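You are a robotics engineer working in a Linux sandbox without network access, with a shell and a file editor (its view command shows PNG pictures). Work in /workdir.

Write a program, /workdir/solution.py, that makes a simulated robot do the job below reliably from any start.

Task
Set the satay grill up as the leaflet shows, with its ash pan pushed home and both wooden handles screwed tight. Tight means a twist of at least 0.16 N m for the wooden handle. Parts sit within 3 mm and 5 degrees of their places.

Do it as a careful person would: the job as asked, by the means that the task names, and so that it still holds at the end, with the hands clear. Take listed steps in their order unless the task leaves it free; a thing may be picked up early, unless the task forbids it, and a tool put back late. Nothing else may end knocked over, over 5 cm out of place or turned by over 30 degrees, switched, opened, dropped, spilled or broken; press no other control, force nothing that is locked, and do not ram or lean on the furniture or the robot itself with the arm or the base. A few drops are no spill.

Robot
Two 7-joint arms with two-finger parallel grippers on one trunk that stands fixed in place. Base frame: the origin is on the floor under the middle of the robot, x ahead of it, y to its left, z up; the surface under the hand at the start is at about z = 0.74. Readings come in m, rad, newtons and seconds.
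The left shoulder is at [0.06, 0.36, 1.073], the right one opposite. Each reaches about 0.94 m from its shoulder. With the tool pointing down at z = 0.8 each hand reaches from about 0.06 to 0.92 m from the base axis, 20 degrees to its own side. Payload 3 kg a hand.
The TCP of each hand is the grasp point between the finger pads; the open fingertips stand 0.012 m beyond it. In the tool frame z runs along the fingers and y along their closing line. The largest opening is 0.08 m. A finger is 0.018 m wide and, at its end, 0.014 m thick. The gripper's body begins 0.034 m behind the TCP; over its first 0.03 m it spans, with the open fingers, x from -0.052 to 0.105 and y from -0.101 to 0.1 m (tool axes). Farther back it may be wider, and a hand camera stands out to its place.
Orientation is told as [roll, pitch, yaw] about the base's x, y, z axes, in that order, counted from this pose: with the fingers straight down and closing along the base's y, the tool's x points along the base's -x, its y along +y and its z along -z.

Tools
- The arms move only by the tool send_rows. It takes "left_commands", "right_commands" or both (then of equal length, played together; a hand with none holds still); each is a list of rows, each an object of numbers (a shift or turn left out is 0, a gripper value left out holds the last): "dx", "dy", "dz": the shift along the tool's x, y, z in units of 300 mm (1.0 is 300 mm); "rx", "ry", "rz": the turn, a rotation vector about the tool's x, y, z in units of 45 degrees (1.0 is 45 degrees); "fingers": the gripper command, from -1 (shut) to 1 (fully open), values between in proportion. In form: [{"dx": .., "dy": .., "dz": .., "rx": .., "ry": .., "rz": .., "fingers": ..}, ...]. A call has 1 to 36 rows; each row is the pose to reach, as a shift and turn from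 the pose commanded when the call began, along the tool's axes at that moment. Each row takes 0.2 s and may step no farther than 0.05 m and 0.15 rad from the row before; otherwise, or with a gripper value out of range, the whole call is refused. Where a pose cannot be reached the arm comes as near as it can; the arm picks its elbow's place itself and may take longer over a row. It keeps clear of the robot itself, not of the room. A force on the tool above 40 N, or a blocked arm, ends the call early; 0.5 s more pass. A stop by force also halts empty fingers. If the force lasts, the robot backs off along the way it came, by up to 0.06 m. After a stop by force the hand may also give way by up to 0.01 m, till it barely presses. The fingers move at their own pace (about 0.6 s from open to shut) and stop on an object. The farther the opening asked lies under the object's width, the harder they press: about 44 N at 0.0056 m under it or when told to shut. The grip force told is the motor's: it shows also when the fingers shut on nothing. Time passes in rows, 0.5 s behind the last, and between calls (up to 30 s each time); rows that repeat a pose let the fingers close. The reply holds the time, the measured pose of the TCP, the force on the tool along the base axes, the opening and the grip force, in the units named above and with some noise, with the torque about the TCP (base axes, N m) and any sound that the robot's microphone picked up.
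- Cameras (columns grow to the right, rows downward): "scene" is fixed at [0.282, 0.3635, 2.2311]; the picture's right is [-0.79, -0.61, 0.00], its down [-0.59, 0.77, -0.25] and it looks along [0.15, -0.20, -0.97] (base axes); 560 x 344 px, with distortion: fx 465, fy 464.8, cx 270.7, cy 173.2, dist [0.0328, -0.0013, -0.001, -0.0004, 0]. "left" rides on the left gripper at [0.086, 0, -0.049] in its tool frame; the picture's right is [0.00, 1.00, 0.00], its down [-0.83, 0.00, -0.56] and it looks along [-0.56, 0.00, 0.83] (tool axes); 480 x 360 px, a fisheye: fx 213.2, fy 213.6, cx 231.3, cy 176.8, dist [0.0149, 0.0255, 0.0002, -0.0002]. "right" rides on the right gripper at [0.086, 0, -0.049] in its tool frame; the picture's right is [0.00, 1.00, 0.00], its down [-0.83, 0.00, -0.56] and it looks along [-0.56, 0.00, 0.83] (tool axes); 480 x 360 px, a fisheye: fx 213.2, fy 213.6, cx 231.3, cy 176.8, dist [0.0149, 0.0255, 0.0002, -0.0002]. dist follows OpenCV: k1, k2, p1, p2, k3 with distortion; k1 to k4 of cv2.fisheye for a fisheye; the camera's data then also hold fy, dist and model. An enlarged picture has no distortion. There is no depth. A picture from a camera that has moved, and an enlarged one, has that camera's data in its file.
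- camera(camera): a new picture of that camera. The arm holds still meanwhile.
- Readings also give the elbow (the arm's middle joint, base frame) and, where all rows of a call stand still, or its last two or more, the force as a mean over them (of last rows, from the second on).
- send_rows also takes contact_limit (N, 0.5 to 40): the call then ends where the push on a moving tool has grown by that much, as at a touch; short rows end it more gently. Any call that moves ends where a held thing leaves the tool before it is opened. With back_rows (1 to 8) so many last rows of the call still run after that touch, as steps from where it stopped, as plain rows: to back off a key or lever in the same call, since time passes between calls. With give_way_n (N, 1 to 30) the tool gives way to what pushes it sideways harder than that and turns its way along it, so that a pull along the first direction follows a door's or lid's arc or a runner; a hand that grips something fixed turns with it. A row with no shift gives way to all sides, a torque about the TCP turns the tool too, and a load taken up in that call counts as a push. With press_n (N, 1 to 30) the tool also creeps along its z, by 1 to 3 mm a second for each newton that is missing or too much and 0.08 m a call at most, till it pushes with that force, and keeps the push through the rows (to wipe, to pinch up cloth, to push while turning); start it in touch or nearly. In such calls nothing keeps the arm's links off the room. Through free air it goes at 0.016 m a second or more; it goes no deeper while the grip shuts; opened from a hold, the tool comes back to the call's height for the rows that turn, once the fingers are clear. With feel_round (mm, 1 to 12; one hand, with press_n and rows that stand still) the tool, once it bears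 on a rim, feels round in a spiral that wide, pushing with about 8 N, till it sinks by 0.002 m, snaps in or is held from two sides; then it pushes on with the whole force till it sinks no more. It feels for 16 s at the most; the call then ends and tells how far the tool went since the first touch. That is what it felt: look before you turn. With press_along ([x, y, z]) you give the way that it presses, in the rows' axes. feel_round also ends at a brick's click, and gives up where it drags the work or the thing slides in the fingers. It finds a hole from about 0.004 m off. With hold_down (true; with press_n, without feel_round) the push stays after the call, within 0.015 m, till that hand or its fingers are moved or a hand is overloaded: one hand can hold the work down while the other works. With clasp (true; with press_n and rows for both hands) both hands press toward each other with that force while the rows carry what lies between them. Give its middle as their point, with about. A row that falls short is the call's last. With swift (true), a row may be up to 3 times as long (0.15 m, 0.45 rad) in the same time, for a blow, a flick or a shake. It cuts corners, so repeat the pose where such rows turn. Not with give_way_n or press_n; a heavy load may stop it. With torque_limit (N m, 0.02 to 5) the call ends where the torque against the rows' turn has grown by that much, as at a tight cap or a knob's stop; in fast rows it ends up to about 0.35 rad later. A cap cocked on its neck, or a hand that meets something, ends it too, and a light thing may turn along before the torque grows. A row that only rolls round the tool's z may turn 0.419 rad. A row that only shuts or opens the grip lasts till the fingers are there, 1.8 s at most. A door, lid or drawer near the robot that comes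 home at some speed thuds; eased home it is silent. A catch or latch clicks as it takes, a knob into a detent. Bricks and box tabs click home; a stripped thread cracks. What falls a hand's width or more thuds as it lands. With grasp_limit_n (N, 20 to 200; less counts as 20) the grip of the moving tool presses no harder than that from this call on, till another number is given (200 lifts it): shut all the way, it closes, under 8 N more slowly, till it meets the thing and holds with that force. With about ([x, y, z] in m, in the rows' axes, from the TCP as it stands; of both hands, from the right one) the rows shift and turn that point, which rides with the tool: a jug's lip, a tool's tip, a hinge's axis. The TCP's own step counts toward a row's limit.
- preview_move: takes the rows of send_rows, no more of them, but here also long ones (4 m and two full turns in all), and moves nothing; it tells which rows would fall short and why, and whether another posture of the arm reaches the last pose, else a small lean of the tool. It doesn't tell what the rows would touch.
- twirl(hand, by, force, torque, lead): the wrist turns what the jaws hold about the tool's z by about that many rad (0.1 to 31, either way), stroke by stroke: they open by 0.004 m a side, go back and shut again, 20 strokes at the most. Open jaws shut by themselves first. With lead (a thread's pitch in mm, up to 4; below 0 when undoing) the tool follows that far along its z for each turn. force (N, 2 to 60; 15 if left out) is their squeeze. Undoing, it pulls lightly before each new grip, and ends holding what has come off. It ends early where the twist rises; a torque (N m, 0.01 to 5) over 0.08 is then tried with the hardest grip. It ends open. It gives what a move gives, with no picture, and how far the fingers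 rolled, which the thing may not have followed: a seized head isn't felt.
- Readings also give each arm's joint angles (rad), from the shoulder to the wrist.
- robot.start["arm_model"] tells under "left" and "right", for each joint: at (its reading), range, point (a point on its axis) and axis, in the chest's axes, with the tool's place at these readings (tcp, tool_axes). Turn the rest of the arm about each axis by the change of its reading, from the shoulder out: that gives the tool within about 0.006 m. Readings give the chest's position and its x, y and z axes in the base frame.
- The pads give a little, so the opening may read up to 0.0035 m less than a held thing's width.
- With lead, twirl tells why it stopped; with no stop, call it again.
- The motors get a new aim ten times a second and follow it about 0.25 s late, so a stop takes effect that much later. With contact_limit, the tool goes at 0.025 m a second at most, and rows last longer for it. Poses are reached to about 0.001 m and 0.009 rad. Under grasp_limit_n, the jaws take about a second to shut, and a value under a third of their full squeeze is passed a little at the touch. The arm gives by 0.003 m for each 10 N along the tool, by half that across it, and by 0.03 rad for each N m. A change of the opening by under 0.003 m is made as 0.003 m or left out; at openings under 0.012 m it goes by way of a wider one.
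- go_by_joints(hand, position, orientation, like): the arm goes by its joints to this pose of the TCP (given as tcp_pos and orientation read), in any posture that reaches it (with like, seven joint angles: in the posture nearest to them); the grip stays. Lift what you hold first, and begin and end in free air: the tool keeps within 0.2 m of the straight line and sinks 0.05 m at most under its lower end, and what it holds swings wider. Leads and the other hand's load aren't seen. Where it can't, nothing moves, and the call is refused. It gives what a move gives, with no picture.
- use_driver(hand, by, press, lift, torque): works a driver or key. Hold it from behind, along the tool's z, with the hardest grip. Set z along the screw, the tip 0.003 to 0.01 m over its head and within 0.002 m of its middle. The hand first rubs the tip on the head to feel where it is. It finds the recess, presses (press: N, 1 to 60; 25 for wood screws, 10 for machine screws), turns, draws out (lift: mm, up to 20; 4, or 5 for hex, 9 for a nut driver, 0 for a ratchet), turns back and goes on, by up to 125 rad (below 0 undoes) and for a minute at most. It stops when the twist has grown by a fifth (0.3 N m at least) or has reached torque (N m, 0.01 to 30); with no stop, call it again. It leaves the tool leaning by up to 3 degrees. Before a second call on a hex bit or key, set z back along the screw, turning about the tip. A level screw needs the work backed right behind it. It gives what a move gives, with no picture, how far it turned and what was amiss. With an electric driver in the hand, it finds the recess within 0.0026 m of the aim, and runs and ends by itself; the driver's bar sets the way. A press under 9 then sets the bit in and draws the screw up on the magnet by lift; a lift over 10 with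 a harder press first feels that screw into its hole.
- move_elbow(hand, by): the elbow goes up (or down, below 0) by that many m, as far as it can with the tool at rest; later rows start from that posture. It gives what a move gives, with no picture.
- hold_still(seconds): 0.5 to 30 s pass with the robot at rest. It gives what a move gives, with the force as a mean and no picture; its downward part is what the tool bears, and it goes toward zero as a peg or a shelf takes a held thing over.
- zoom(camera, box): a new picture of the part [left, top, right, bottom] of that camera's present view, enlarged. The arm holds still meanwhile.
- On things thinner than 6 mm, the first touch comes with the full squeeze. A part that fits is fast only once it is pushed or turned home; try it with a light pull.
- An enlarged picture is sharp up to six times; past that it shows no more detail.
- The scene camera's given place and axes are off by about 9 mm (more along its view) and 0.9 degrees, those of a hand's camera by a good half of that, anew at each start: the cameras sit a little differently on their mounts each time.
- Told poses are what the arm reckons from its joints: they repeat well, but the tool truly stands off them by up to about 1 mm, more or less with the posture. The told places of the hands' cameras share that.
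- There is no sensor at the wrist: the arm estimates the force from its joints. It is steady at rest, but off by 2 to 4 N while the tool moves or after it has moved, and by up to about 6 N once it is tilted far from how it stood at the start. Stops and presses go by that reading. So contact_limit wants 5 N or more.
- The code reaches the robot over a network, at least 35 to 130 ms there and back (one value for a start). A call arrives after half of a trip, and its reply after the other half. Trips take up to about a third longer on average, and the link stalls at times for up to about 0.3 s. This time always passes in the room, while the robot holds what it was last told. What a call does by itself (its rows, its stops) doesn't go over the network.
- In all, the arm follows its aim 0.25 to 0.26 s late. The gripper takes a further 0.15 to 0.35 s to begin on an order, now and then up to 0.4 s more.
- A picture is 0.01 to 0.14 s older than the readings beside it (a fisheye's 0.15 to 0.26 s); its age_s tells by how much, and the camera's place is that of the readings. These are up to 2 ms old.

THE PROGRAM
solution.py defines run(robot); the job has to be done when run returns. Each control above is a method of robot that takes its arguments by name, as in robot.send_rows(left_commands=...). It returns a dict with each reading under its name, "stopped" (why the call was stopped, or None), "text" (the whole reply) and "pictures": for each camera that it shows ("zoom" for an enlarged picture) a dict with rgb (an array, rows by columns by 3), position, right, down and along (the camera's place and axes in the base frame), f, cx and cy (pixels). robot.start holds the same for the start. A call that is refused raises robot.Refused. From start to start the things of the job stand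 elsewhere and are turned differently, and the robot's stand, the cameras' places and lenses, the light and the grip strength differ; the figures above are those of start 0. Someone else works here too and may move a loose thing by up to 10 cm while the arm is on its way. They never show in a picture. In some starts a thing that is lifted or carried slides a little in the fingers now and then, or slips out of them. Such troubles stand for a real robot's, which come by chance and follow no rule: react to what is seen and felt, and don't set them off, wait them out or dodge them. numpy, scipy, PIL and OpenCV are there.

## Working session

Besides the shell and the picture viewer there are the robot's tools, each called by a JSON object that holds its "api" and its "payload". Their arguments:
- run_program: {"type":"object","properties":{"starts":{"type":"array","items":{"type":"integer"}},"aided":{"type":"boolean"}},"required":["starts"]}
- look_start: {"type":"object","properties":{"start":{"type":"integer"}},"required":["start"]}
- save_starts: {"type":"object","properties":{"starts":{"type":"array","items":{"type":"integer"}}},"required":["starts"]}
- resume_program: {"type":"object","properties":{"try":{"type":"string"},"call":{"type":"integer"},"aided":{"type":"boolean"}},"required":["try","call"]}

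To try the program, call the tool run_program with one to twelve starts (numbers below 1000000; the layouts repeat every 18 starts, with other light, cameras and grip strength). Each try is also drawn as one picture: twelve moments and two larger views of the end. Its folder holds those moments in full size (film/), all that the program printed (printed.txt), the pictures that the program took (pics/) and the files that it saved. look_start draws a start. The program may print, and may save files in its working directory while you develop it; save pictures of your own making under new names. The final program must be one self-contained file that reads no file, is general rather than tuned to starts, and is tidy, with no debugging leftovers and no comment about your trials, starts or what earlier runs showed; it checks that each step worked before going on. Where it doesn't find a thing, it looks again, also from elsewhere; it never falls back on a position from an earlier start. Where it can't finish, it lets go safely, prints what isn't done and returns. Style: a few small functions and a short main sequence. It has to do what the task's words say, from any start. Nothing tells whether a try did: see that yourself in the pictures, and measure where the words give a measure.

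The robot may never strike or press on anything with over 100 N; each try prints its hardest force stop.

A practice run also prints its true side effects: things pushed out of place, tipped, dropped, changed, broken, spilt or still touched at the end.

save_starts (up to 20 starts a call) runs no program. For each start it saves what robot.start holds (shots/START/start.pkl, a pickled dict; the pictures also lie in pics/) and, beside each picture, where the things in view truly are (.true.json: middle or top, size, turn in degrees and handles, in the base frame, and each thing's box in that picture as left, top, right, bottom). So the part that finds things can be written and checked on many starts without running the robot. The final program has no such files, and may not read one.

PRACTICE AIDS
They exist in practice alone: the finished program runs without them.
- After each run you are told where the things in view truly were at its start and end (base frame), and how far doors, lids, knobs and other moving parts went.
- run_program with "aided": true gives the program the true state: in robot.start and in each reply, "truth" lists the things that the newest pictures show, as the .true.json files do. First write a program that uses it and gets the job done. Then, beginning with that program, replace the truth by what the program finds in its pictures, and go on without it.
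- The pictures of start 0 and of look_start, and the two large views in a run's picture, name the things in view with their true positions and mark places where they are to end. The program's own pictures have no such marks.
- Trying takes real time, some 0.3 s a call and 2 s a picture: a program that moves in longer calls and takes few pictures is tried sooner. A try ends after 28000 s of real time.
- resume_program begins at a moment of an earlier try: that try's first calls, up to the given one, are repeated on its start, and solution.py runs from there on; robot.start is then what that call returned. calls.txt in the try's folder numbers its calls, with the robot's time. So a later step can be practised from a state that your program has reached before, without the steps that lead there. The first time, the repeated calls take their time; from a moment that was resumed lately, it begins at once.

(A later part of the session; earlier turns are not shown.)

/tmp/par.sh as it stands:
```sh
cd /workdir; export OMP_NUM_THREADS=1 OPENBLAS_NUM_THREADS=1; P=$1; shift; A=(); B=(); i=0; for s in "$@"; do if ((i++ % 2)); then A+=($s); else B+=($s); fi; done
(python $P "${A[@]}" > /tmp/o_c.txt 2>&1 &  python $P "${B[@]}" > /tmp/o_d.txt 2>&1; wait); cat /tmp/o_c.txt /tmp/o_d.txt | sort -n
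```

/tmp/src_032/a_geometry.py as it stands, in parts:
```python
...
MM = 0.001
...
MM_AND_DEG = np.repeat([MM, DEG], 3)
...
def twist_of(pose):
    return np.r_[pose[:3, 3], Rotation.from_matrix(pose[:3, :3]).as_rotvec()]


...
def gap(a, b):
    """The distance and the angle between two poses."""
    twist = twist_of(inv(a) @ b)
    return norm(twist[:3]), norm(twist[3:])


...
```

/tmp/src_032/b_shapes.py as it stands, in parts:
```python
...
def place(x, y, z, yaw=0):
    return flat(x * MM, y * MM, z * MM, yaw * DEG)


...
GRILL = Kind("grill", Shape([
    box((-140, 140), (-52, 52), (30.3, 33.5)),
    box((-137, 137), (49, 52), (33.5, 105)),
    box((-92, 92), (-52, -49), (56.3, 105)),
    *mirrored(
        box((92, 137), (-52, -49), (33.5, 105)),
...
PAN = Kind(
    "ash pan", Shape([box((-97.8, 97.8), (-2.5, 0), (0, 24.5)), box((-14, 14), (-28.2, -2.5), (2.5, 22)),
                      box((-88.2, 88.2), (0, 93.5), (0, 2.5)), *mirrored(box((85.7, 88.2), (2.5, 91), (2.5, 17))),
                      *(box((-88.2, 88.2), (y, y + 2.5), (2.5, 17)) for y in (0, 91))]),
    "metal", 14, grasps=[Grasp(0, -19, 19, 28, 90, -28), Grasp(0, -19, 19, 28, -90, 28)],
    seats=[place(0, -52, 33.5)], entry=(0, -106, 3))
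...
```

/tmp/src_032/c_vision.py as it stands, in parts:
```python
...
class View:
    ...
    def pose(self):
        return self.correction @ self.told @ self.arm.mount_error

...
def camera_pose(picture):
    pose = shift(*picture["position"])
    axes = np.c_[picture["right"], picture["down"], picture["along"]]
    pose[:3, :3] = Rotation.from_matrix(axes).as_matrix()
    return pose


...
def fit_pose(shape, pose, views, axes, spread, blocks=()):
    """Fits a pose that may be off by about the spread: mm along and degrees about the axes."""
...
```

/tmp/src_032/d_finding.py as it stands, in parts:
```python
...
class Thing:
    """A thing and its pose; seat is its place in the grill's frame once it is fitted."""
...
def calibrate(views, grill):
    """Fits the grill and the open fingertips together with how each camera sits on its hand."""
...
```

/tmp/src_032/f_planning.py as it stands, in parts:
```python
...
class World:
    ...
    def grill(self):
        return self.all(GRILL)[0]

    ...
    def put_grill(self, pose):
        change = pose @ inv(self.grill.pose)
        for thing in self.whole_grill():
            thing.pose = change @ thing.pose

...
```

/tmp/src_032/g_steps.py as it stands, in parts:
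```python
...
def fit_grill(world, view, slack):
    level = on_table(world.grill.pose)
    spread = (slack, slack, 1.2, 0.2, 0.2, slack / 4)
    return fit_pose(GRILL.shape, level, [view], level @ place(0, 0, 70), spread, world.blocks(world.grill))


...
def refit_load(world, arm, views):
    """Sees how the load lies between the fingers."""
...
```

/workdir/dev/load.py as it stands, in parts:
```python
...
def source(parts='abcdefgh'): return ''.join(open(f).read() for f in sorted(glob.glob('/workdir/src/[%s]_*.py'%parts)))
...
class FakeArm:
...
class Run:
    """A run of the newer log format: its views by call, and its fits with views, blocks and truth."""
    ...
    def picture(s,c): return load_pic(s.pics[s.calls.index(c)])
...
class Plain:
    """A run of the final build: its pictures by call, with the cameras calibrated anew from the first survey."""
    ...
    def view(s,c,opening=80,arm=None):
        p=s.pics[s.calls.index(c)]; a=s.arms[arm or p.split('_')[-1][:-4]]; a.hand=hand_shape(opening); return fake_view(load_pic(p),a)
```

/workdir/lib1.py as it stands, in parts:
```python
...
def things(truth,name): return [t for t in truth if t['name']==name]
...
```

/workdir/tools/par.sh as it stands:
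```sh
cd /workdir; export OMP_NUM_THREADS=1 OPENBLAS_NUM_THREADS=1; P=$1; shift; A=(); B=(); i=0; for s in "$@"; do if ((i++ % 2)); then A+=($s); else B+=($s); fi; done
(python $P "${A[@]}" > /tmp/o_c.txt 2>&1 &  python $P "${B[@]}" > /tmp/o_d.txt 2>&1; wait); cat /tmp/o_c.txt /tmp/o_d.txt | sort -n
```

```bash
cd /workdir; grep -h "found grill" runs/03[01]*/log.txt | sed 's/.*\[\[/[[/; s/ cpu.*//' | sort -u | head -30; cat > /tmp/y2.py <<'E'
exec(open('/workdir/dev/load.py').read()); exec(source('abcdefg'))
for run in sys.argv[1:]:
    R=Plain('032_start'+run); W=R.world; G=W.grill.pose
    g2,q,E=calibrate(R.first,G)
    per=[fit_pose(GRILL.shape,G,[v],G@place(0,0,70),(2,2,1,0.2,0.2,0.5)) for v in R.first]
    print(run,[np.round(twist_of(a.mount_error)/MM_AND_DEG,1).tolist() for a in W.arms],'again',[np.round(twist_of(e)/MM_AND_DEG,1).tolist() for e in E.values()],'q %.2f'%q,np.round(G[:2,3]/MM,1),'per view',[(round(gap(p,G)[0]/MM,1),round(float(q),2)) for p,q in per],flush=True)
E
bash /tmp/par.sh /tmp/y2.py 1009 1007 1000 1010
```

```text
[[-0.6, 5.0, -8.0, -0.1, -0.2, -0.1], [-6.1, 2.3, 1.4, -0.2, -0.5, 0.0]]
[[-0.9, 1.5, 1.5, -0.3, 0.2, 0.2], [3.3, 2.3, -8.1, 0.3, -0.1, 0.1]]
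[[-0.9, 1.5, 1.5, -0.3, 0.2, 0.2], [3.4, 2.2, -8.2, 0.3, -0.2, 0.1]]
[[-1.0, -0.4, -4.0, -0.4, 0.1, -0.0], [-4.7, 2.4, 3.6, 0.1, 0.3, -0.0]]
[[-1.1, 2.4, -0.8, 0.6, 0.1, -0.0], [1.7, -4.6, 1.1, 0.0, 0.4, -0.4]]
[[-1.2, 2.4, -5.5, 0.5, -0.1, 0.4], [-0.2, 1.8, -1.2, 0.2, 0.1, 0.3]]
[[-1.9, 2.0, -7.2, -0.5, 0.2, 0.7], [4.1, 3.8, 1.6, -0.1, 0.3, 0.4]]
[[-2.3, -2.8, -0.3, 0.4, 0.6, 0.2], [0.7, 2.8, -6.0, -0.5, 0.3, -0.2]]
[[-2.3, 2.6, -1.8, 0.1, 0.3, 0.0], [0.4, 1.5, 5.1, -0.1, 0.5, 0.9]]
[[-2.9, 0.5, -9.8, 0.5, 0.2, -0.3], [0.4, -0.4, 2.1, -0.4, 0.5, -0.0]]
[[-5.2, 2.2, 3.8, 0.3, 0.3, -0.1], [2.8, -1.2, -0.3, -0.7, -0.1, -0.4]]
[[0.1, -1.7, 1.1, -0.2, -0.0, 0.4], [0.1, -1.1, -2.2, -0.6, -0.0, -0.8]]
[[0.3, -2.1, 1.7, -0.3, 0.6, -0.2], [-3.4, -1.1, 4.3, 0.0, 0.5, -0.1]]
[[0.9, -0.2, -1.4, -0.1, 0.5, 0.4], [3.9, -9.5, 6.2, -0.5, 0.2, -0.2]]
[[1.6, 5.7, -3.7, -0.0, 0.8, -0.2], [-5.3, 2.3, 12.3, -0.4, -0.2, -0.1]]
[[1.7, -0.7, -2.4, -0.1, 0.3, 0.0], [-0.0, -1.7, 4.5, -0.5, 0.2, 0.8]]
[[1.8, -0.6, -1.8, 0.0, -0.1, -0.0], [-1.0, -1.3, -13.4, 0.1, -0.0, -0.2]]
[[2.5, 1.3, 4.6, -0.2, 0.4, 0.1], [0.4, -2.3, -4.4, -0.7, 0.1, -0.2]]
[[3.2, -3.0, -8.7, -0.7, -0.4, 0.1], [-0.4, 0.9, -11.5, -1.0, 0.1, -0.2]]
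[[3.3, -2.0, 5.2, -0.0, 0.3, 0.2], [2.5, 1.6, 5.0, 0.1, -0.1, 0.4]]
[[3.4, -1.5, 4.4, 0.2, -0.6, -0.3], [6.3, 3.1, 0.4, -0.2, 0.7, 0.1]]
[[4.7, -0.8, 0.1, -0.3, -0.1, -0.2], [3.9, 6.2, -6.8, 0.2, 0.3, 0.0]]
[[4.8, -4.4, -1.3, 0.3, -0.0, 0.4], [3.8, 4.3, 11.4, -0.2, 0.0, -0.0]]
[[6.9, 5.7, -3.6, -0.6, 0.4, 0.3], [-3.9, 1.7, 0.7, 0.1, -0.0, 0.5]]
1000 [[2.6, -4.3, -7.1, -0.6, 0.7, -0.2], [-0.2, 1.4, 4.8, -0.6, 0.4, -0.4]] again [[2.6, -4.3, -7.1, -0.6, 0.7, -0.2], [-0.2, 1.3, 4.8, -0.6, 0.4, -0.4]] q 0.79 [820.2  39.9] per view [(np.float64(0.9), 0.81), (np.float64(0.6), 0.75), (np.float64(0.9), 0.78), (np.float64(0.8), 0.85), (np.float64(0.4), 0.82), (np.float64(0.4), 0.74), (np.float64(0.6), 0.83), (np.float64(0.6), 0.83), (np.float64(0.8), 0.79), (np.float64(0.9), 0.87), (np.float64(1.4), 0.78), (np.float64(1.1), 0.76)]
1007 [[0.5, -4.4, 9.2, -0.4, 0.4, 0.2], [-3.1, 0.2, -8.4, -0.0, 0.3, -0.5]] again [[0.5, -4.4, 9.2, -0.4, 0.4, 0.2], [-3.1, 0.2, -8.4, -0.0, 0.3, -0.5]] q 0.79 [614.8 201. ] per view [(np.float64(0.4), 0.75), (np.float64(0.9), 0.69), (np.float64(0.6), 0.83), (np.float64(1.0), 0.8), (np.float64(1.2), 0.81), (np.float64(0.7), 0.78), (np.float64(1.1), 0.9), (np.float64(0.6), 0.79), (np.float64(0.9), 0.89), (np.float64(1.2), 0.84), (np.float64(1.7), 0.84), (np.float64(1.1), 0.79)]
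1009 [[1.6, 0.1, 1.8, -0.3, 0.4, 0.1], [1.2, -0.5, -5.1, -0.7, -0.4, 1.2]] again [[1.6, 0.1, 1.8, -0.3, 0.4, 0.1], [1.2, -0.5, -5.1, -0.7, -0.4, 1.2]] q 0.77 [702.5  56.6] per view [(np.float64(1.0), 0.86), (np.float64(0.8), 0.78), (np.float64(0.9), 0.79), (np.float64(1.2), 0.87), (np.float64(0.5), 0.88), (np.float64(1.1), 0.77), (np.float64(1.0), 0.81), (np.float64(1.8), 0.79), (np.float64(1.1), 0.79), (np.float64(0.3), 0.87), (np.float64(0.6), 0.82), (np.float64(0.9), 0.73)]
1010 [[-0.2, -2.7, -0.8, -0.1, 0.1, 0.2], [-2.1, 2.1, 5.2, -0.4, 0.1, -0.2]] again [[-0.2, -2.7, -0.8, -0.1, 0.1, 0.2], [-2.1, 2.1, 5.2, -0.4, 0.1, -0.2]] q 0.81 [821.1 158.8] per view [(np.float64(0.6), 0.81), (np.float64(1.1), 0.83), (np.float64(0.4), 0.78), (np.float64(1.1), 0.83), (np.float64(0.6), 0.83), (np.float64(0.7), 0.81), (np.float64(0.8), 0.84), (np.float64(0.7), 0.84), (np.float64(0.5), 0.83), (np.float64(1.8), 0.88), (np.float64(1.8), 0.87), (np.float64(0.5), 0.72)]
```

View /workdir/pics/y1.png

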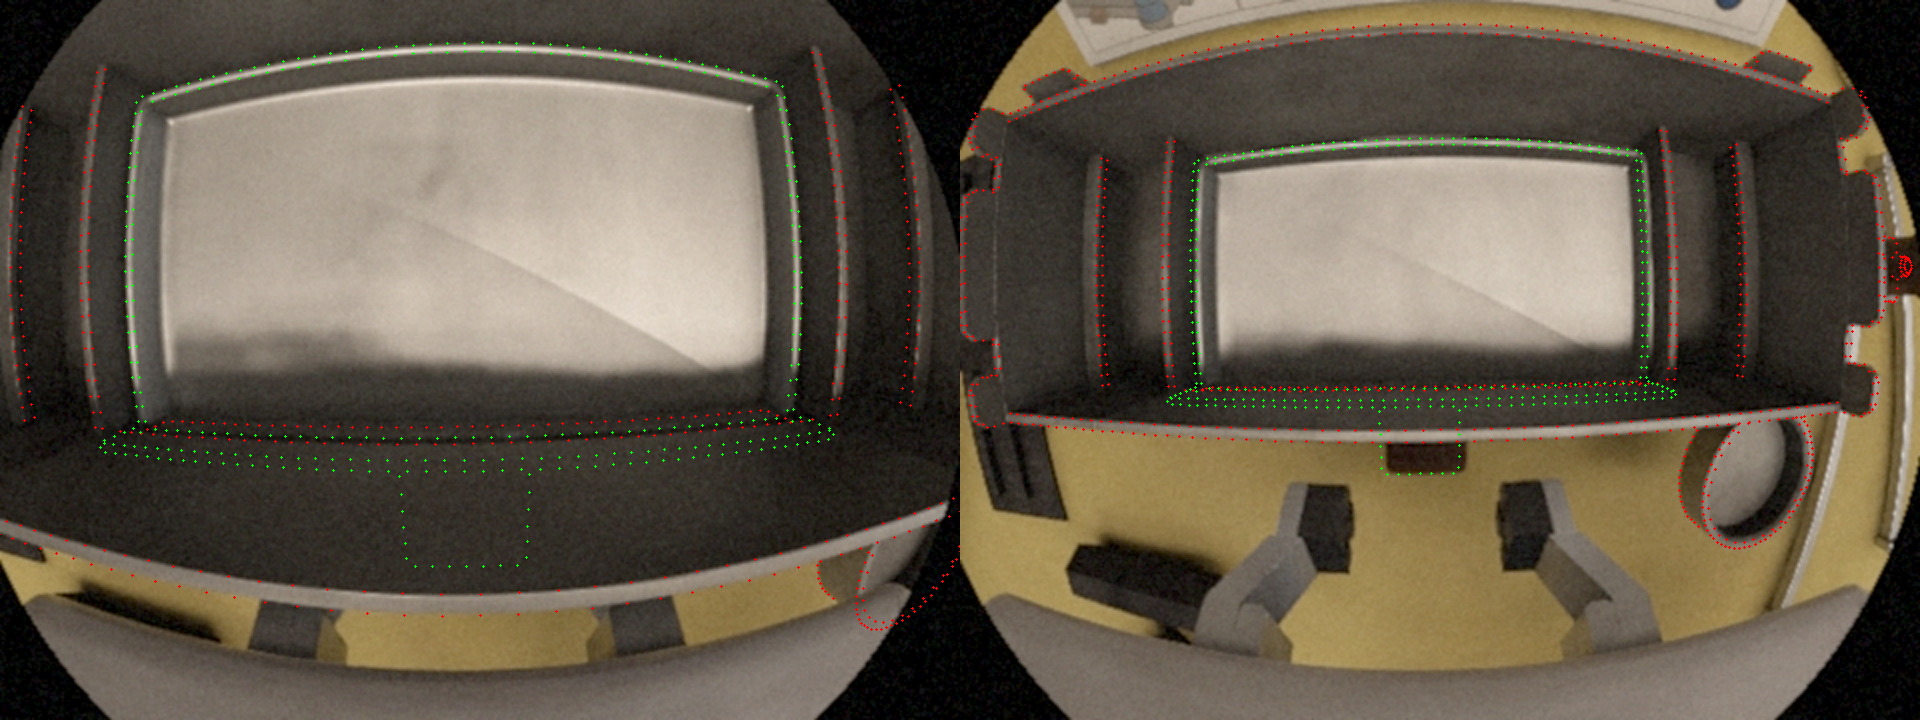

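```bash
cd /workdir; cat > /tmp/y3.py <<'E'
exec(open('/workdir/dev/load.py').read()); exec(source('abcd'))
for run in ('031_start217','031_start234','031_start240','031_start243'):
    R=Run(run); f=[f for f in R.fits if f['who']=='refit'][0]; told=camera_pose(R.picture(f['call']))
    print(run,np.round(twist_of(inv(FakeArm('left').mount)@inv(f['tools'][0])@told)/MM_AND_DEG,2))
E
python /tmp/y3.py
```

```text
031_start217 [-1.15  0.25  0.42 -0.21 -0.01 -0.02]
031_start234 [-0.71  0.12  0.38 -0.11  0.05 -0.06]
031_start240 [ 1.01 -0.1  -0.16 -0.11  0.06  0.16]
031_start243 [ 1.04  0.15  0.27 -0.03  0.02  0.07]
```

```bash
cd /workdir; cat > /tmp/y4.py <<'E'
exec(open('/workdir/dev/load.py').read()); exec(source('abcdefg'))
R=Plain('032_start1009'); W=R.world; arm=R.arms['right']; seat=PAN.seats[0]
own=R.view(144,28); fits=[]
for g in PAN.grasps:
    pan=Thing(PAN,arm.pose@inv(g.pose)); fits.append((abs(pan.pose[2,2]),pan,g))
_,pan,g=max(fits,key=lambda f:f[0]); W.things.append(pan); arm.load,arm.held=pan,inv(g.pose)
def rep(c): print(c,'held chg',np.round(twist_of(arm.held@g.pose)/MM_AND_DEG,1),'pan in grill',np.round(twist_of(inv(W.grill.pose@seat)@pan.pose)/MM_AND_DEG,1),np.round(W.grill.pose[:3,3]/MM,1))
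refit_load(W,arm,[own]); rep(144)
for c in (146,149,153,156,162,165,168,172):
    side=R.view(c+1,80,'left'); own=R.view(c,28)
    fs,q=fit_grill(W,side,3); W.put_grill(fs); G,q2=fit_grill(W,own,1.5); W.put_grill(G); side.correction=G@inv(fs)
    refit_load(W,arm,[own,side]); rep(c)
E
python /tmp/y4.py
```

```text
144 held chg [ 2.8  0.2  1.2 -0.  -0.   0. ] pan in grill [   0.  -195.9   -3.6   -0.2   -0.     0.4] [702.5  56.6 740. ]
146 held chg [ 2.8  0.   1.2 -0.1 -0.2 -0. ] pan in grill [  -0.4 -102.5    3.5    0.    -0.    -0.2] [698.7  56.2 740.5]
149 held chg [ 2.8 -0.1  1.3 -0.2 -0.2 -0. ] pan in grill [-2.000e-01 -1.059e+02  3.100e+00  1.000e-01 -0.000e+00 -2.000e-01] [698.8  56.1 740.9]
153 held chg [ 2.9  0.1  1.3 -0.2 -0.3  0. ] pan in grill [-0.1 -0.  -0.3 -0.2 -0.   0. ] [698.6  56.8 740.9]
156 held chg [ 2.9  0.1  1.1 -0.2 -0.4  0.1] pan in grill [-0.000e+00 -1.042e+02  3.900e+00 -3.000e-01  1.000e-01 -3.000e-01] [698.9  55.8 740.4]
162 held chg [ 2.9  0.1  1.2 -0.2 -0.4  0.2] pan in grill [ 0.9 -0.  -0.3 -0.3 -0.1  0. ] [698.5  56.8 740.9]
165 held chg [ 2.8  0.   1.2 -0.3 -0.5  0.2] pan in grill [ 4.000e-01 -1.027e+02  4.700e+00  1.000e-01  1.000e-01 -5.000e-01] [698.7  56.1 740.4]
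168 held chg [ 2.8 -0.   1.2 -0.3 -0.4  0.2] pan in grill [ 1.100e+00 -1.064e+02  2.700e+00 -0.000e+00  1.000e-01  0.000e+00] [698.9  56.3 740.3]
172 held chg [ 2.8  0.1  1.3 -0.3 -0.5  0.2] pan in grill [ 2.4  0.  -0.4 -0.  -0.   0. ] [698.5  56.7 740.7]
```

```bash
cd /workdir; ls; ls src dev tools; wc -l src/*; cat mk.sh; cat src/g_steps.py
```

```text
__pycache__
body.py
dev
lg.sh
lib0.py
lib1.py
mk.sh
pics
runs
shots
solution.py
src
start0
tools
truthlib.py
dev:
abort2.py
bars_test.py
body_survey.py
cal.pkl
cal2.pkl
cal3.pkl
dims.py
dims2.py
dims3.py
dims4.py
droptest.py
final_032.py
flat_test.py
he.npy
he2.npy
lay.py
laydown.py
load.py
log.py
m1.py
m2.py
refine.py
show0.py
shuffle.py
t_col.py
t_ik.py
tri.py
world0.pkl
world1.pkl
world10.pkl
world11.pkl
world12.pkl
world13.pkl
world14.pkl
world15.pkl
world16.pkl
world17.pkl
world2.pkl
world3.pkl
world4.pkl
world5.pkl
world6.pkl
world7.pkl
world8.pkl
world9.pkl

src:
a_geometry.py
b_shapes.py
c_vision.py
d_finding.py
e_arms.py
f_planning.py
g_steps.py
h_main.py

tools:
acc.py
bars.py
ends.py
par.sh
reh.sh
sub.py
t9.py
u7.py
v6.py
  174 src/a_geometry.py
  161 src/b_shapes.py
  159 src/c_vision.py
  320 src/d_finding.py
  203 src/e_arms.py
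  437 src/f_planning.py
  396 src/g_steps.py
   21 src/h_main.py
 1871 total
#!/bin/bash
# mk.sh ["{start: (try, call[, 1])}"] : development build;  mk.sh final : clean build
cd /workdir
cat src/[a-h]_*.py > solution.py
if [ "$1" = final ]; then exit; fi
if [ -n "$1" ]; then echo "import os; RESUME = $1[int(os.getcwd().split('start')[-1])]" >> solution.py; else echo "RESUME = None" >> solution.py; fi
cat dev/log.py >> solution.py
[ -f dev/extra.py ] && cat dev/extra.py >> solution.py
python -m py_compile solution.py


# ---------------------------------------------------------------- looking and travelling

LOOKOUTS = [(0.52, 0.12, 1.05, 0), (0.62, -0.08, 1.03, 55), (0.73, 0.06, 1.03, -180), (0.73, 0.42, 1.05, -90),
            (0.5, 0.52, 1.08, 0)]
SEARCH_ORDER = [GRATE, PAN, LOG, POT, LID, HANDLE, BAR, SHIELD]
WORK_SPACE = box((-215, 215), (-115, 60), (20, 150)) * MM


def travel(world, arm, target):
    """Takes the hand and its load to a pose, if need be by way of its parking place."""
    relief, other = world.relief(arm.load), world.other_arm(arm).balls
    lowest = 0.06 if arm.load else 0.15
    for stops in ([target], [arm.parked, target]):
        ways = [find_way(arm, a, b, relief, arm.cloud, other, lowest) for a, b in zip([arm.pose, *stops], stops)]
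        if all(ways):
            arm.follow(sum(ways, []))
            return arm.lift_elbow()
    arm.mishaps.append(target)
    raise Trouble(f"the {arm.name} hand has no clear way")


def park(world, *arms):
    for arm in arms:
        if gap(arm.pose, arm.parked)[0] > 0.01:
            travel(world, arm, arm.parked)
        arm.untwist()
        if arm.reading("opening") < 0.075:
            arm.grip(0.08)


def look_round(world):
    """Pictures of the whole table, each time from somewhat other places."""
    views, aside = [], shift(*next(world.variations))
    park(world, *world.arms)
    for arm in world.arms:
        for x, y, z, yaw in LOOKOUTS:
            travel(world, arm, aside @ flat(x, arm.side * y, z, arm.side * yaw * DEG) @ DOWN)
            views.append(arm.look())
        park(world, arm)
        views.append(arm.look())
    return views


def find_grill(world, views):
    """Finds the grill; the first time, it also serves to calibrate the cameras."""
    guesses = [guess for guess, _ in Overview(views, world.heaps).guesses(GRILL, 3)]
    guesses += [reversed_end_for_end(GRILL, guesses[0])] + [on_table(grill.pose) for grill in world.all(GRILL)]
    if world.things:
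        pose, share = max((fit_resting(GRILL, guess, views, []) for guess in guesses), key=lambda fit: fit[1])
    else:
        fits = [calibrate(views, guess) for guess in guesses]
        fits.append(calibrate(views, max(fits, key=lambda fit: fit[1])[0]))
        pose, share, errors = max(fits, key=lambda fit: fit[1])
        for arm in world.arms:
            arm.mount_error = errors[arm]
    if share < SEEN:
        raise Trouble("the grill was not found")
    world.things = world.things or [Thing(GRILL, pose)]
    world.put_grill(pose)


def missing(things):
    return [kind for kind in SEARCH_ORDER for _ in kind.seats[sum(thing.kind is kind for thing in things):]]


def take_stock(world, views):
    """Finds everything anew. What does not rest on the table is sought round where it last was."""
    find_grill(world, views)
    overview = Overview(views, world.heaps)
    overview.strike(*world.whole_grill())
    for kind in missing(overview.known):
        overview.find_on_table(kind)
    overview.find_on_table(BLOCK, 0.12)
    if SHIELD in missing(overview.known):
        overview.find_shield_in_block()
    for kind in missing(overview.known):
        overview.find_anywhere(kind, world.hints(kind))
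    if lost := missing(overview.known):
        raise Trouble(f"a {lost[0].name} was not found")
    world.things = overview.known
    check_fitted(world, views)
    world.heaps, world.top = overview.heaps(), overview.top


def check_fitted(world, views):
    """Looks whether the fitted things are still in their places. Those low in the grill may be hidden."""
    for thing in world.whole_grill()[1:]:
        (_, kept), (pose, share) = (fit_freely(thing.kind, thing.pose, views, world.blocks(thing), slack) for slack in (0.6, 2))
        gone = max(kept, share) < GLIMPSED and thing.kind in (BAR, SHIELD, POT, LID)
        if gone or (share > max(0.62, kept + 0.12) and not near(thing.kind, pose, thing.pose, 4, 5)):
            thing.seat = None
            raise Trouble(f"the {thing.kind.name} has left its place")


def refit(world, thing, views, slack=2):
    """Corrects the pose of a loose thing that should still be about where it was."""
    pose, share = fit_resting(thing.kind, thing.pose, views, world.others(thing), slack)
    if share < GLIMPSED:
        raise Trouble(f"the {thing.kind.name} is no longer where it was")
    if thing is world.grill:
        world.put_grill(pose)
    else:
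        thing.pose = pose


def fit_grill(world, view, slack):
    level = on_table(world.grill.pose)
    spread = (slack, slack, 1.2, 0.2, 0.2, slack / 4)
    return fit_pose(GRILL.shape, level, [view], level @ place(0, 0, 70), spread, world.blocks(world.grill))


def look_at_grill(world, arm):
    """Refits the grill. Gives the arm's own view of it and one from the other arm that agrees with that."""
    own, side = arm.look(), world.other_arm(arm).zoom(apply(world.grill.pose, WORK_SPACE))
    from_side, share = fit_grill(world, side, 3)
    if share < SEEN:
        raise Trouble("the grill is no longer where it was")
    world.put_grill(from_side)
    pose, share = fit_grill(world, own, 1.5)
    if share > GLIMPSED:
        world.put_grill(pose)
        side.correction = pose @ inv(from_side)
    return [own, side]


def refit_load(world, arm, views):
    """Sees how the load lies between the fingers."""
    thing = arm.load
    as_before, slid = (fit_pose(thing.kind.shape, arm.pose @ arm.held, views, arm.pose, spread, world.blocks(thing))
                       for spread in ((1.2, 0.5, 1, 0.3, 1, 0.3), (6, 0.6, 4, 0.5, 5, 0.3)))
    pose, share = slid if slid[1] > as_before[1] + 0.05 else as_before
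    sunk = (inv(arm.pose) @ pose @ inv(arm.held))[2, 3]
    if share > GLIMPSED:
        thing.pose, arm.held = pose, inv(arm.pose) @ pose
    if share <= GLIMPSED or sunk > 0.012:
        raise Trouble(f"the {thing.kind.name} does not lie well in the fingers")


def near(kind, pose, other, millimetres, degrees):
    distance, angle = gap(pose @ shift(*kind.shape.middle), other @ shift(*kind.shape.middle))
    return distance < millimetres * MM and angle < degrees * DEG


def check_seated(world, thing, views):
    """Looks whether a fitted thing is in its place. If it shows elsewhere, it is loose again."""
    pose, share = fit_freely(thing.kind, thing.pose, views, world.blocks(thing), 1.5)
    if share > SEEN and near(thing.kind, pose, thing.pose, 2.7, 4.5):
        return
    other, more = fit_freely(thing.kind, thing.pose, views, world.blocks(thing), 6)
    pose, share = (other, more) if more > share + 0.05 else (pose, share)
    if share < GLIMPSED:
        thing.seat = None
        raise Trouble(f"the {thing.kind.name} is not in its place")
    if not near(thing.kind, pose, thing.pose, 2.7, 4.5):
        thing.pose, thing.seat = pose, None


# ---------------------------------------------------------------- picking up and putting down

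def pick(world, move):
    thing, arm, grasp = move.thing, move.arm, move.grasp
    thing.pose = move.start
    park(world, world.other_arm(arm))
    arm.grip(grasp.opening * MM)
    travel(world, arm, before(thing.pose @ grasp.taking, 0.06))
    refit(world, thing, [arm.look()])
    arm.settle(before(thing.pose @ grasp.taking, 0.03))
    refit(world, thing, [arm.look()])
    if not arm.feel(thing.pose @ grasp.taking, 2):
        raise Trouble(f"the hand met something on its way to the {thing.kind.name}")
    if not arm.close_on(grasp):
        raise Trouble(f"the fingers missed the {thing.kind.name}")
    arm.load, arm.held, arm.taken_at = thing, inv(grasp.pose), thing.pose
    arm.follow(straight(arm.pose, shift(z=0.03) @ arm.pose, 0.007))
    refit_load(world, arm, [arm.look()])


def release(arm, opening):
    if arm.load:
        arm.load.pose, arm.load = arm.pose @ arm.held, None
    arm.grip(opening * MM)


def withdraw(arm):
    arm.follow(straight(arm.pose, HOVER @ arm.pose, 0.012))


def put_aside(world, move):
    arm, thing = move.arm, move.thing
    travel(world, arm, shift(z=0.03) @ move.end @ inv(arm.held))
    refit_load(world, arm, [arm.look()])
    arm.settle(shift(z=0.015) @ move.end @ inv(arm.held))
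    if not arm.feel(shift(z=-1 * MM) @ move.end @ inv(arm.held), 5):
        raise Trouble(f"the {thing.kind.name} could not be put down")
    release(arm, move.grasp.opening)
    thing.pose = move.end
    withdraw(arm)


def slide(world, stroke):
    """Draws the flat shield along the table under the open fingertips."""
    thing, arm, tools = stroke.thing, stroke.arm, stroke.tools
    park(world, world.other_arm(arm))
    arm.grip(0.08)
    travel(world, arm, HOVER @ tools[0])
    refit(world, thing, [arm.look()])
    if not arm.feel(shift(z=-2 * MM) @ tools[0], 5):
        raise Trouble(f"the hand met something on its way to the {thing.kind.name}")
    arm.follow(tools, press_n=9)
    thing.pose = stroke.end
    withdraw(arm)
    refit(world, thing, [arm.look()], 10)


def line_up(world, arm, within):
    """Brings the load to a pose in the grill's frame, by sight."""
    for _ in range(4):
        refit_load(world, arm, look_at_grill(world, arm))
        close = near(arm.load.kind, arm.load.pose, world.grill.pose @ within, 2.5, 1.5)
        arm.settle(world.grill.pose @ within @ inv(arm.held))
        if close:
            return
    raise Trouble(f"the {arm.load.kind.name} could not be lined up")


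def push_home(world, arm, within):
    """Pushes the load lightly into its place and looks whether it is there."""
    kind, outward = arm.load.kind, unit(np.array(arm.load.kind.entry))
    felt_home = arm.feel(world.grill.pose @ place(*-2.5 * outward) @ within @ inv(arm.held), 3.5)
    refit_load(world, arm, look_at_grill(world, arm))
    short = (apply(inv(world.grill.pose), arm.load.middle) - apply(within, kind.shape.middle))[0] @ outward
    return short < (2 + felt_home * (kind is LOG)) * MM and near(kind, arm.load.pose, world.grill.pose @ within, 4, 4)


def feel_onto_stud(world, arm, within):
    seat = world.grill.pose @ within
    if not arm.feel(shift(z=4 * MM) @ seat @ inv(arm.held), 3):
        arm.link.call("send_rows", **{f"{arm.name}_commands": [{}] * 4}, press_n=10, feel_round=4)
    return (arm.pose @ arm.held)[2, 3] - seat[2, 3] < 7 * MM


def insert(world, arm, within):
    """Takes the load into its place. Where that fails, it backs out and aims a little differently."""
    kind = arm.load.kind
    for along, across in ((0, 0), (0, 0.7), (1.5, 0), (-1.5, 0), (0, -1), (0, 0)):
        aim = place(*np.array([along, 0, 0]) + across * np.cross(unit(np.array(kind.entry)), (1, 0, 0))) @ within
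        line_up(world, arm, place(*kind.entry) @ aim)
        outside = arm.pose
        with suppress(Trouble):
            if (feel_onto_stud if kind is HANDLE else push_home)(world, arm, aim):
                return
        arm.follow(straight(arm.pose, outside, 0.004))
    raise Trouble(f"the {kind.name} did not go into its place")


def screw_tight(arm, handle):
    arm.settle(flat(*handle.pose[:3, 3], yaw_of(handle.pose)) @ HANDLE.grasps[0].pose)
    for _ in range(3):
        if "rose to the torque" in arm.link.call("twirl", hand=arm.name, by=25, lead=1.25, torque=0.3)["text"]:
            return
    raise Trouble("the handle did not get tight")


def look_along(world, arm, bar):
    """Looks down on one end of a fitted bar. Gives how far the bar lies off along its length."""
    cameras = bar.pose @ BAR.spins[:, None] @ [place(-180, 0, 150) @ DOWN @ turn(y=tilt * DEG) for tilt in (-20, 0, 20)]
    tools = cameras.reshape(-1, 4, 4) @ shift(*-arm.mount[:3, 3])
    best = np.argmin(world.strain(arm, tools, world.relief()) + [gap(arm.pose, tool)[1] / 4 for tool in tools])
    travel(world, arm, tools[best])
    view = arm.look()
    world.put_grill(fit_grill(world, view, 1.5)[0])
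    tries = BAR.spins[best // 3] @ [place(x / 5, y / 2, 0) for x in range(-30, 31) for y in range(-3, 4)]
    contrast = contrast_along(view, BAR_END, bar.pose @ tries)
    return tries[contrast.argmax(), 0, 3] * (contrast.max() > 0.6)


def centre_bar(world, move, holding):
    """A bar has play along its length. The hand takes hold of it again and slides it to the middle."""
    arm, bar = move.arm, move.thing
    for _ in range(4):
        if abs(off := look_along(world, arm, bar)) < 1.3 * MM:
            return
        travel(world, arm, HOVER @ holding)
        if arm.feel(holding, 2) and arm.close_on(move.grasp):
            arm.settle(shift(*-off * bar.pose[:3, 0]) @ arm.pose)
        release(arm, move.grasp.opening)
        withdraw(arm)
    bar.seat = None


def fit_in(world, move):
    arm, thing = move.arm, move.thing
    within = inv(world.grill.pose) @ move.end
    travel(world, arm, world.entry(move) @ inv(arm.held))
    insert(world, arm, within)
    release(arm, move.grasp.opening)
    if thing.kind is HANDLE:
        screw_tight(arm, thing)
    thing.pose, thing.seat, holding = world.grill.pose @ within, move.seat, arm.pose
    withdraw(arm)
    check_seated(world, thing, look_at_grill(world, arm))
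    if thing.kind is BAR and thing.seat is not None:
        centre_bar(world, move, holding)


def move_both(world, changes, **options):
    return world.link.drive({arm: [change @ arm.pose for change in changes] for arm in world.arms}, **options)


def carry_grill(world, carry):
    """Both hands take the grill and set it down elsewhere."""
    grill, hands = world.grill, list(zip(world.arms, carry.grips))
    world.put_grill(on_table(grill.pose))
    park(world, *world.arms)
    for arm, grip in hands:
        arm.grip(grip.opening * MM)
        travel(world, arm, HOVER @ grill.pose @ grip.pose)
    refit(world, grill, [arm.look() for arm in world.arms])
    for arm, grip in hands:
        arm.settle(shift(z=0.035) @ grill.pose @ grip.pose)
        if not arm.feel(grill.pose @ grip.pose, 2):
            raise Trouble("the hand met something on its way to the grill")
    if not all([arm.close_on(grip) for arm, grip in hands]):
        raise Trouble("the fingers missed the grill")
    end = on_table(carry.path[-1])
    poses = [*straight(grill.pose, carry.path[0], 0.004), *carry.path, *straight(carry.path[-1], end, 0.004)]
    if stopped := move_both(world, [pose @ inv(grill.pose) for pose in poses]):
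        held = max((arm.pose @ inv(grip.pose) for arm, grip in hands), key=lambda pose: pose[2, 3])
        move_both(world, straight(shift(), shift(z=TABLE - held[2, 3]), 0.004), contact_limit=25)
        world.put_grill(on_table(held))
        raise Trouble(f"the grill could not be carried ({stopped})")
    world.put_grill(end)
    for arm, grip in hands:
        arm.grip(grip.opening * MM)
    move_both(world, straight(shift(), HOVER, 0.012))
    refit(world, grill, [arm.look() for arm in world.arms])


def let_go(world):
    """Sets down what a hand still holds, if it can where it came from, and takes the hands up."""
    for arm in world.arms:
        if gap(arm.pose, arm.parked)[0] > 0.01:
            arm.mishaps.append(arm.pose)
        if arm.load and arm.reading("opening") > 1 * MM:
            with suppress(Trouble):
                travel(world, arm, shift(z=0.03) @ arm.taken_at @ inv(arm.held))
                refit_load(world, arm, [arm.look()])
                arm.settle(shift(z=0.022) @ arm.taken_at @ inv(arm.held))
            arm.feel(shift(z=TABLE - 2 * MM - apply(arm.pose, arm.cloud)[:, 2].min()) @ arm.pose, 5)
        elif arm.load:
            world.fallen.append(Thing(arm.load.kind, arm.pose @ arm.held))
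        release(arm, np.clip(arm.reading("opening") / MM + 8, 14, 80))
    for arm in world.arms:
        with suppress(Trouble):
            arm.follow(straight(arm.pose, raised(arm.pose, TABLE + 0.19), 0.012))


def perform(world, move):
    if isinstance(move, Stroke):
        return slide(world, move)
    pick(world, move)
    (put_aside if move.seat is None else fit_in)(world, move)


def bring_grill_near(world, kinds):
    """Carries the grill to where the hands can fit these things, after clearing away what it would hem in."""
    clearing, carries = plan_grill(world, kinds)
    for move in clearing:
        perform(world, move)
    for carry in carries:
        carry_grill(world, carry)


def install(world, kind):
    """Brings all things of a kind to their seats."""
    for _ in range(10):
        if not world.free_seats(kind):
            return
        if not (move := world.plan_move(kind)):
            break
        perform(world, move)
    raise Trouble(f"no way was found to fit the {kind.name}")


def inspect(world):
    """With the hands clear, looks from both sides whether all that shows is still in its place."""
    park(world, *world.arms)
    views = [arm.zoom(apply(world.grill.pose, WORK_SPACE)) for arm in world.arms]
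    for view in views:
        pose, share = fit_grill(world, view, 3)
        if share < SEEN:
            raise Trouble("the grill is no longer where it was")
        view.correction = world.grill.pose @ inv(pose)
    check_fitted(world, views)
```

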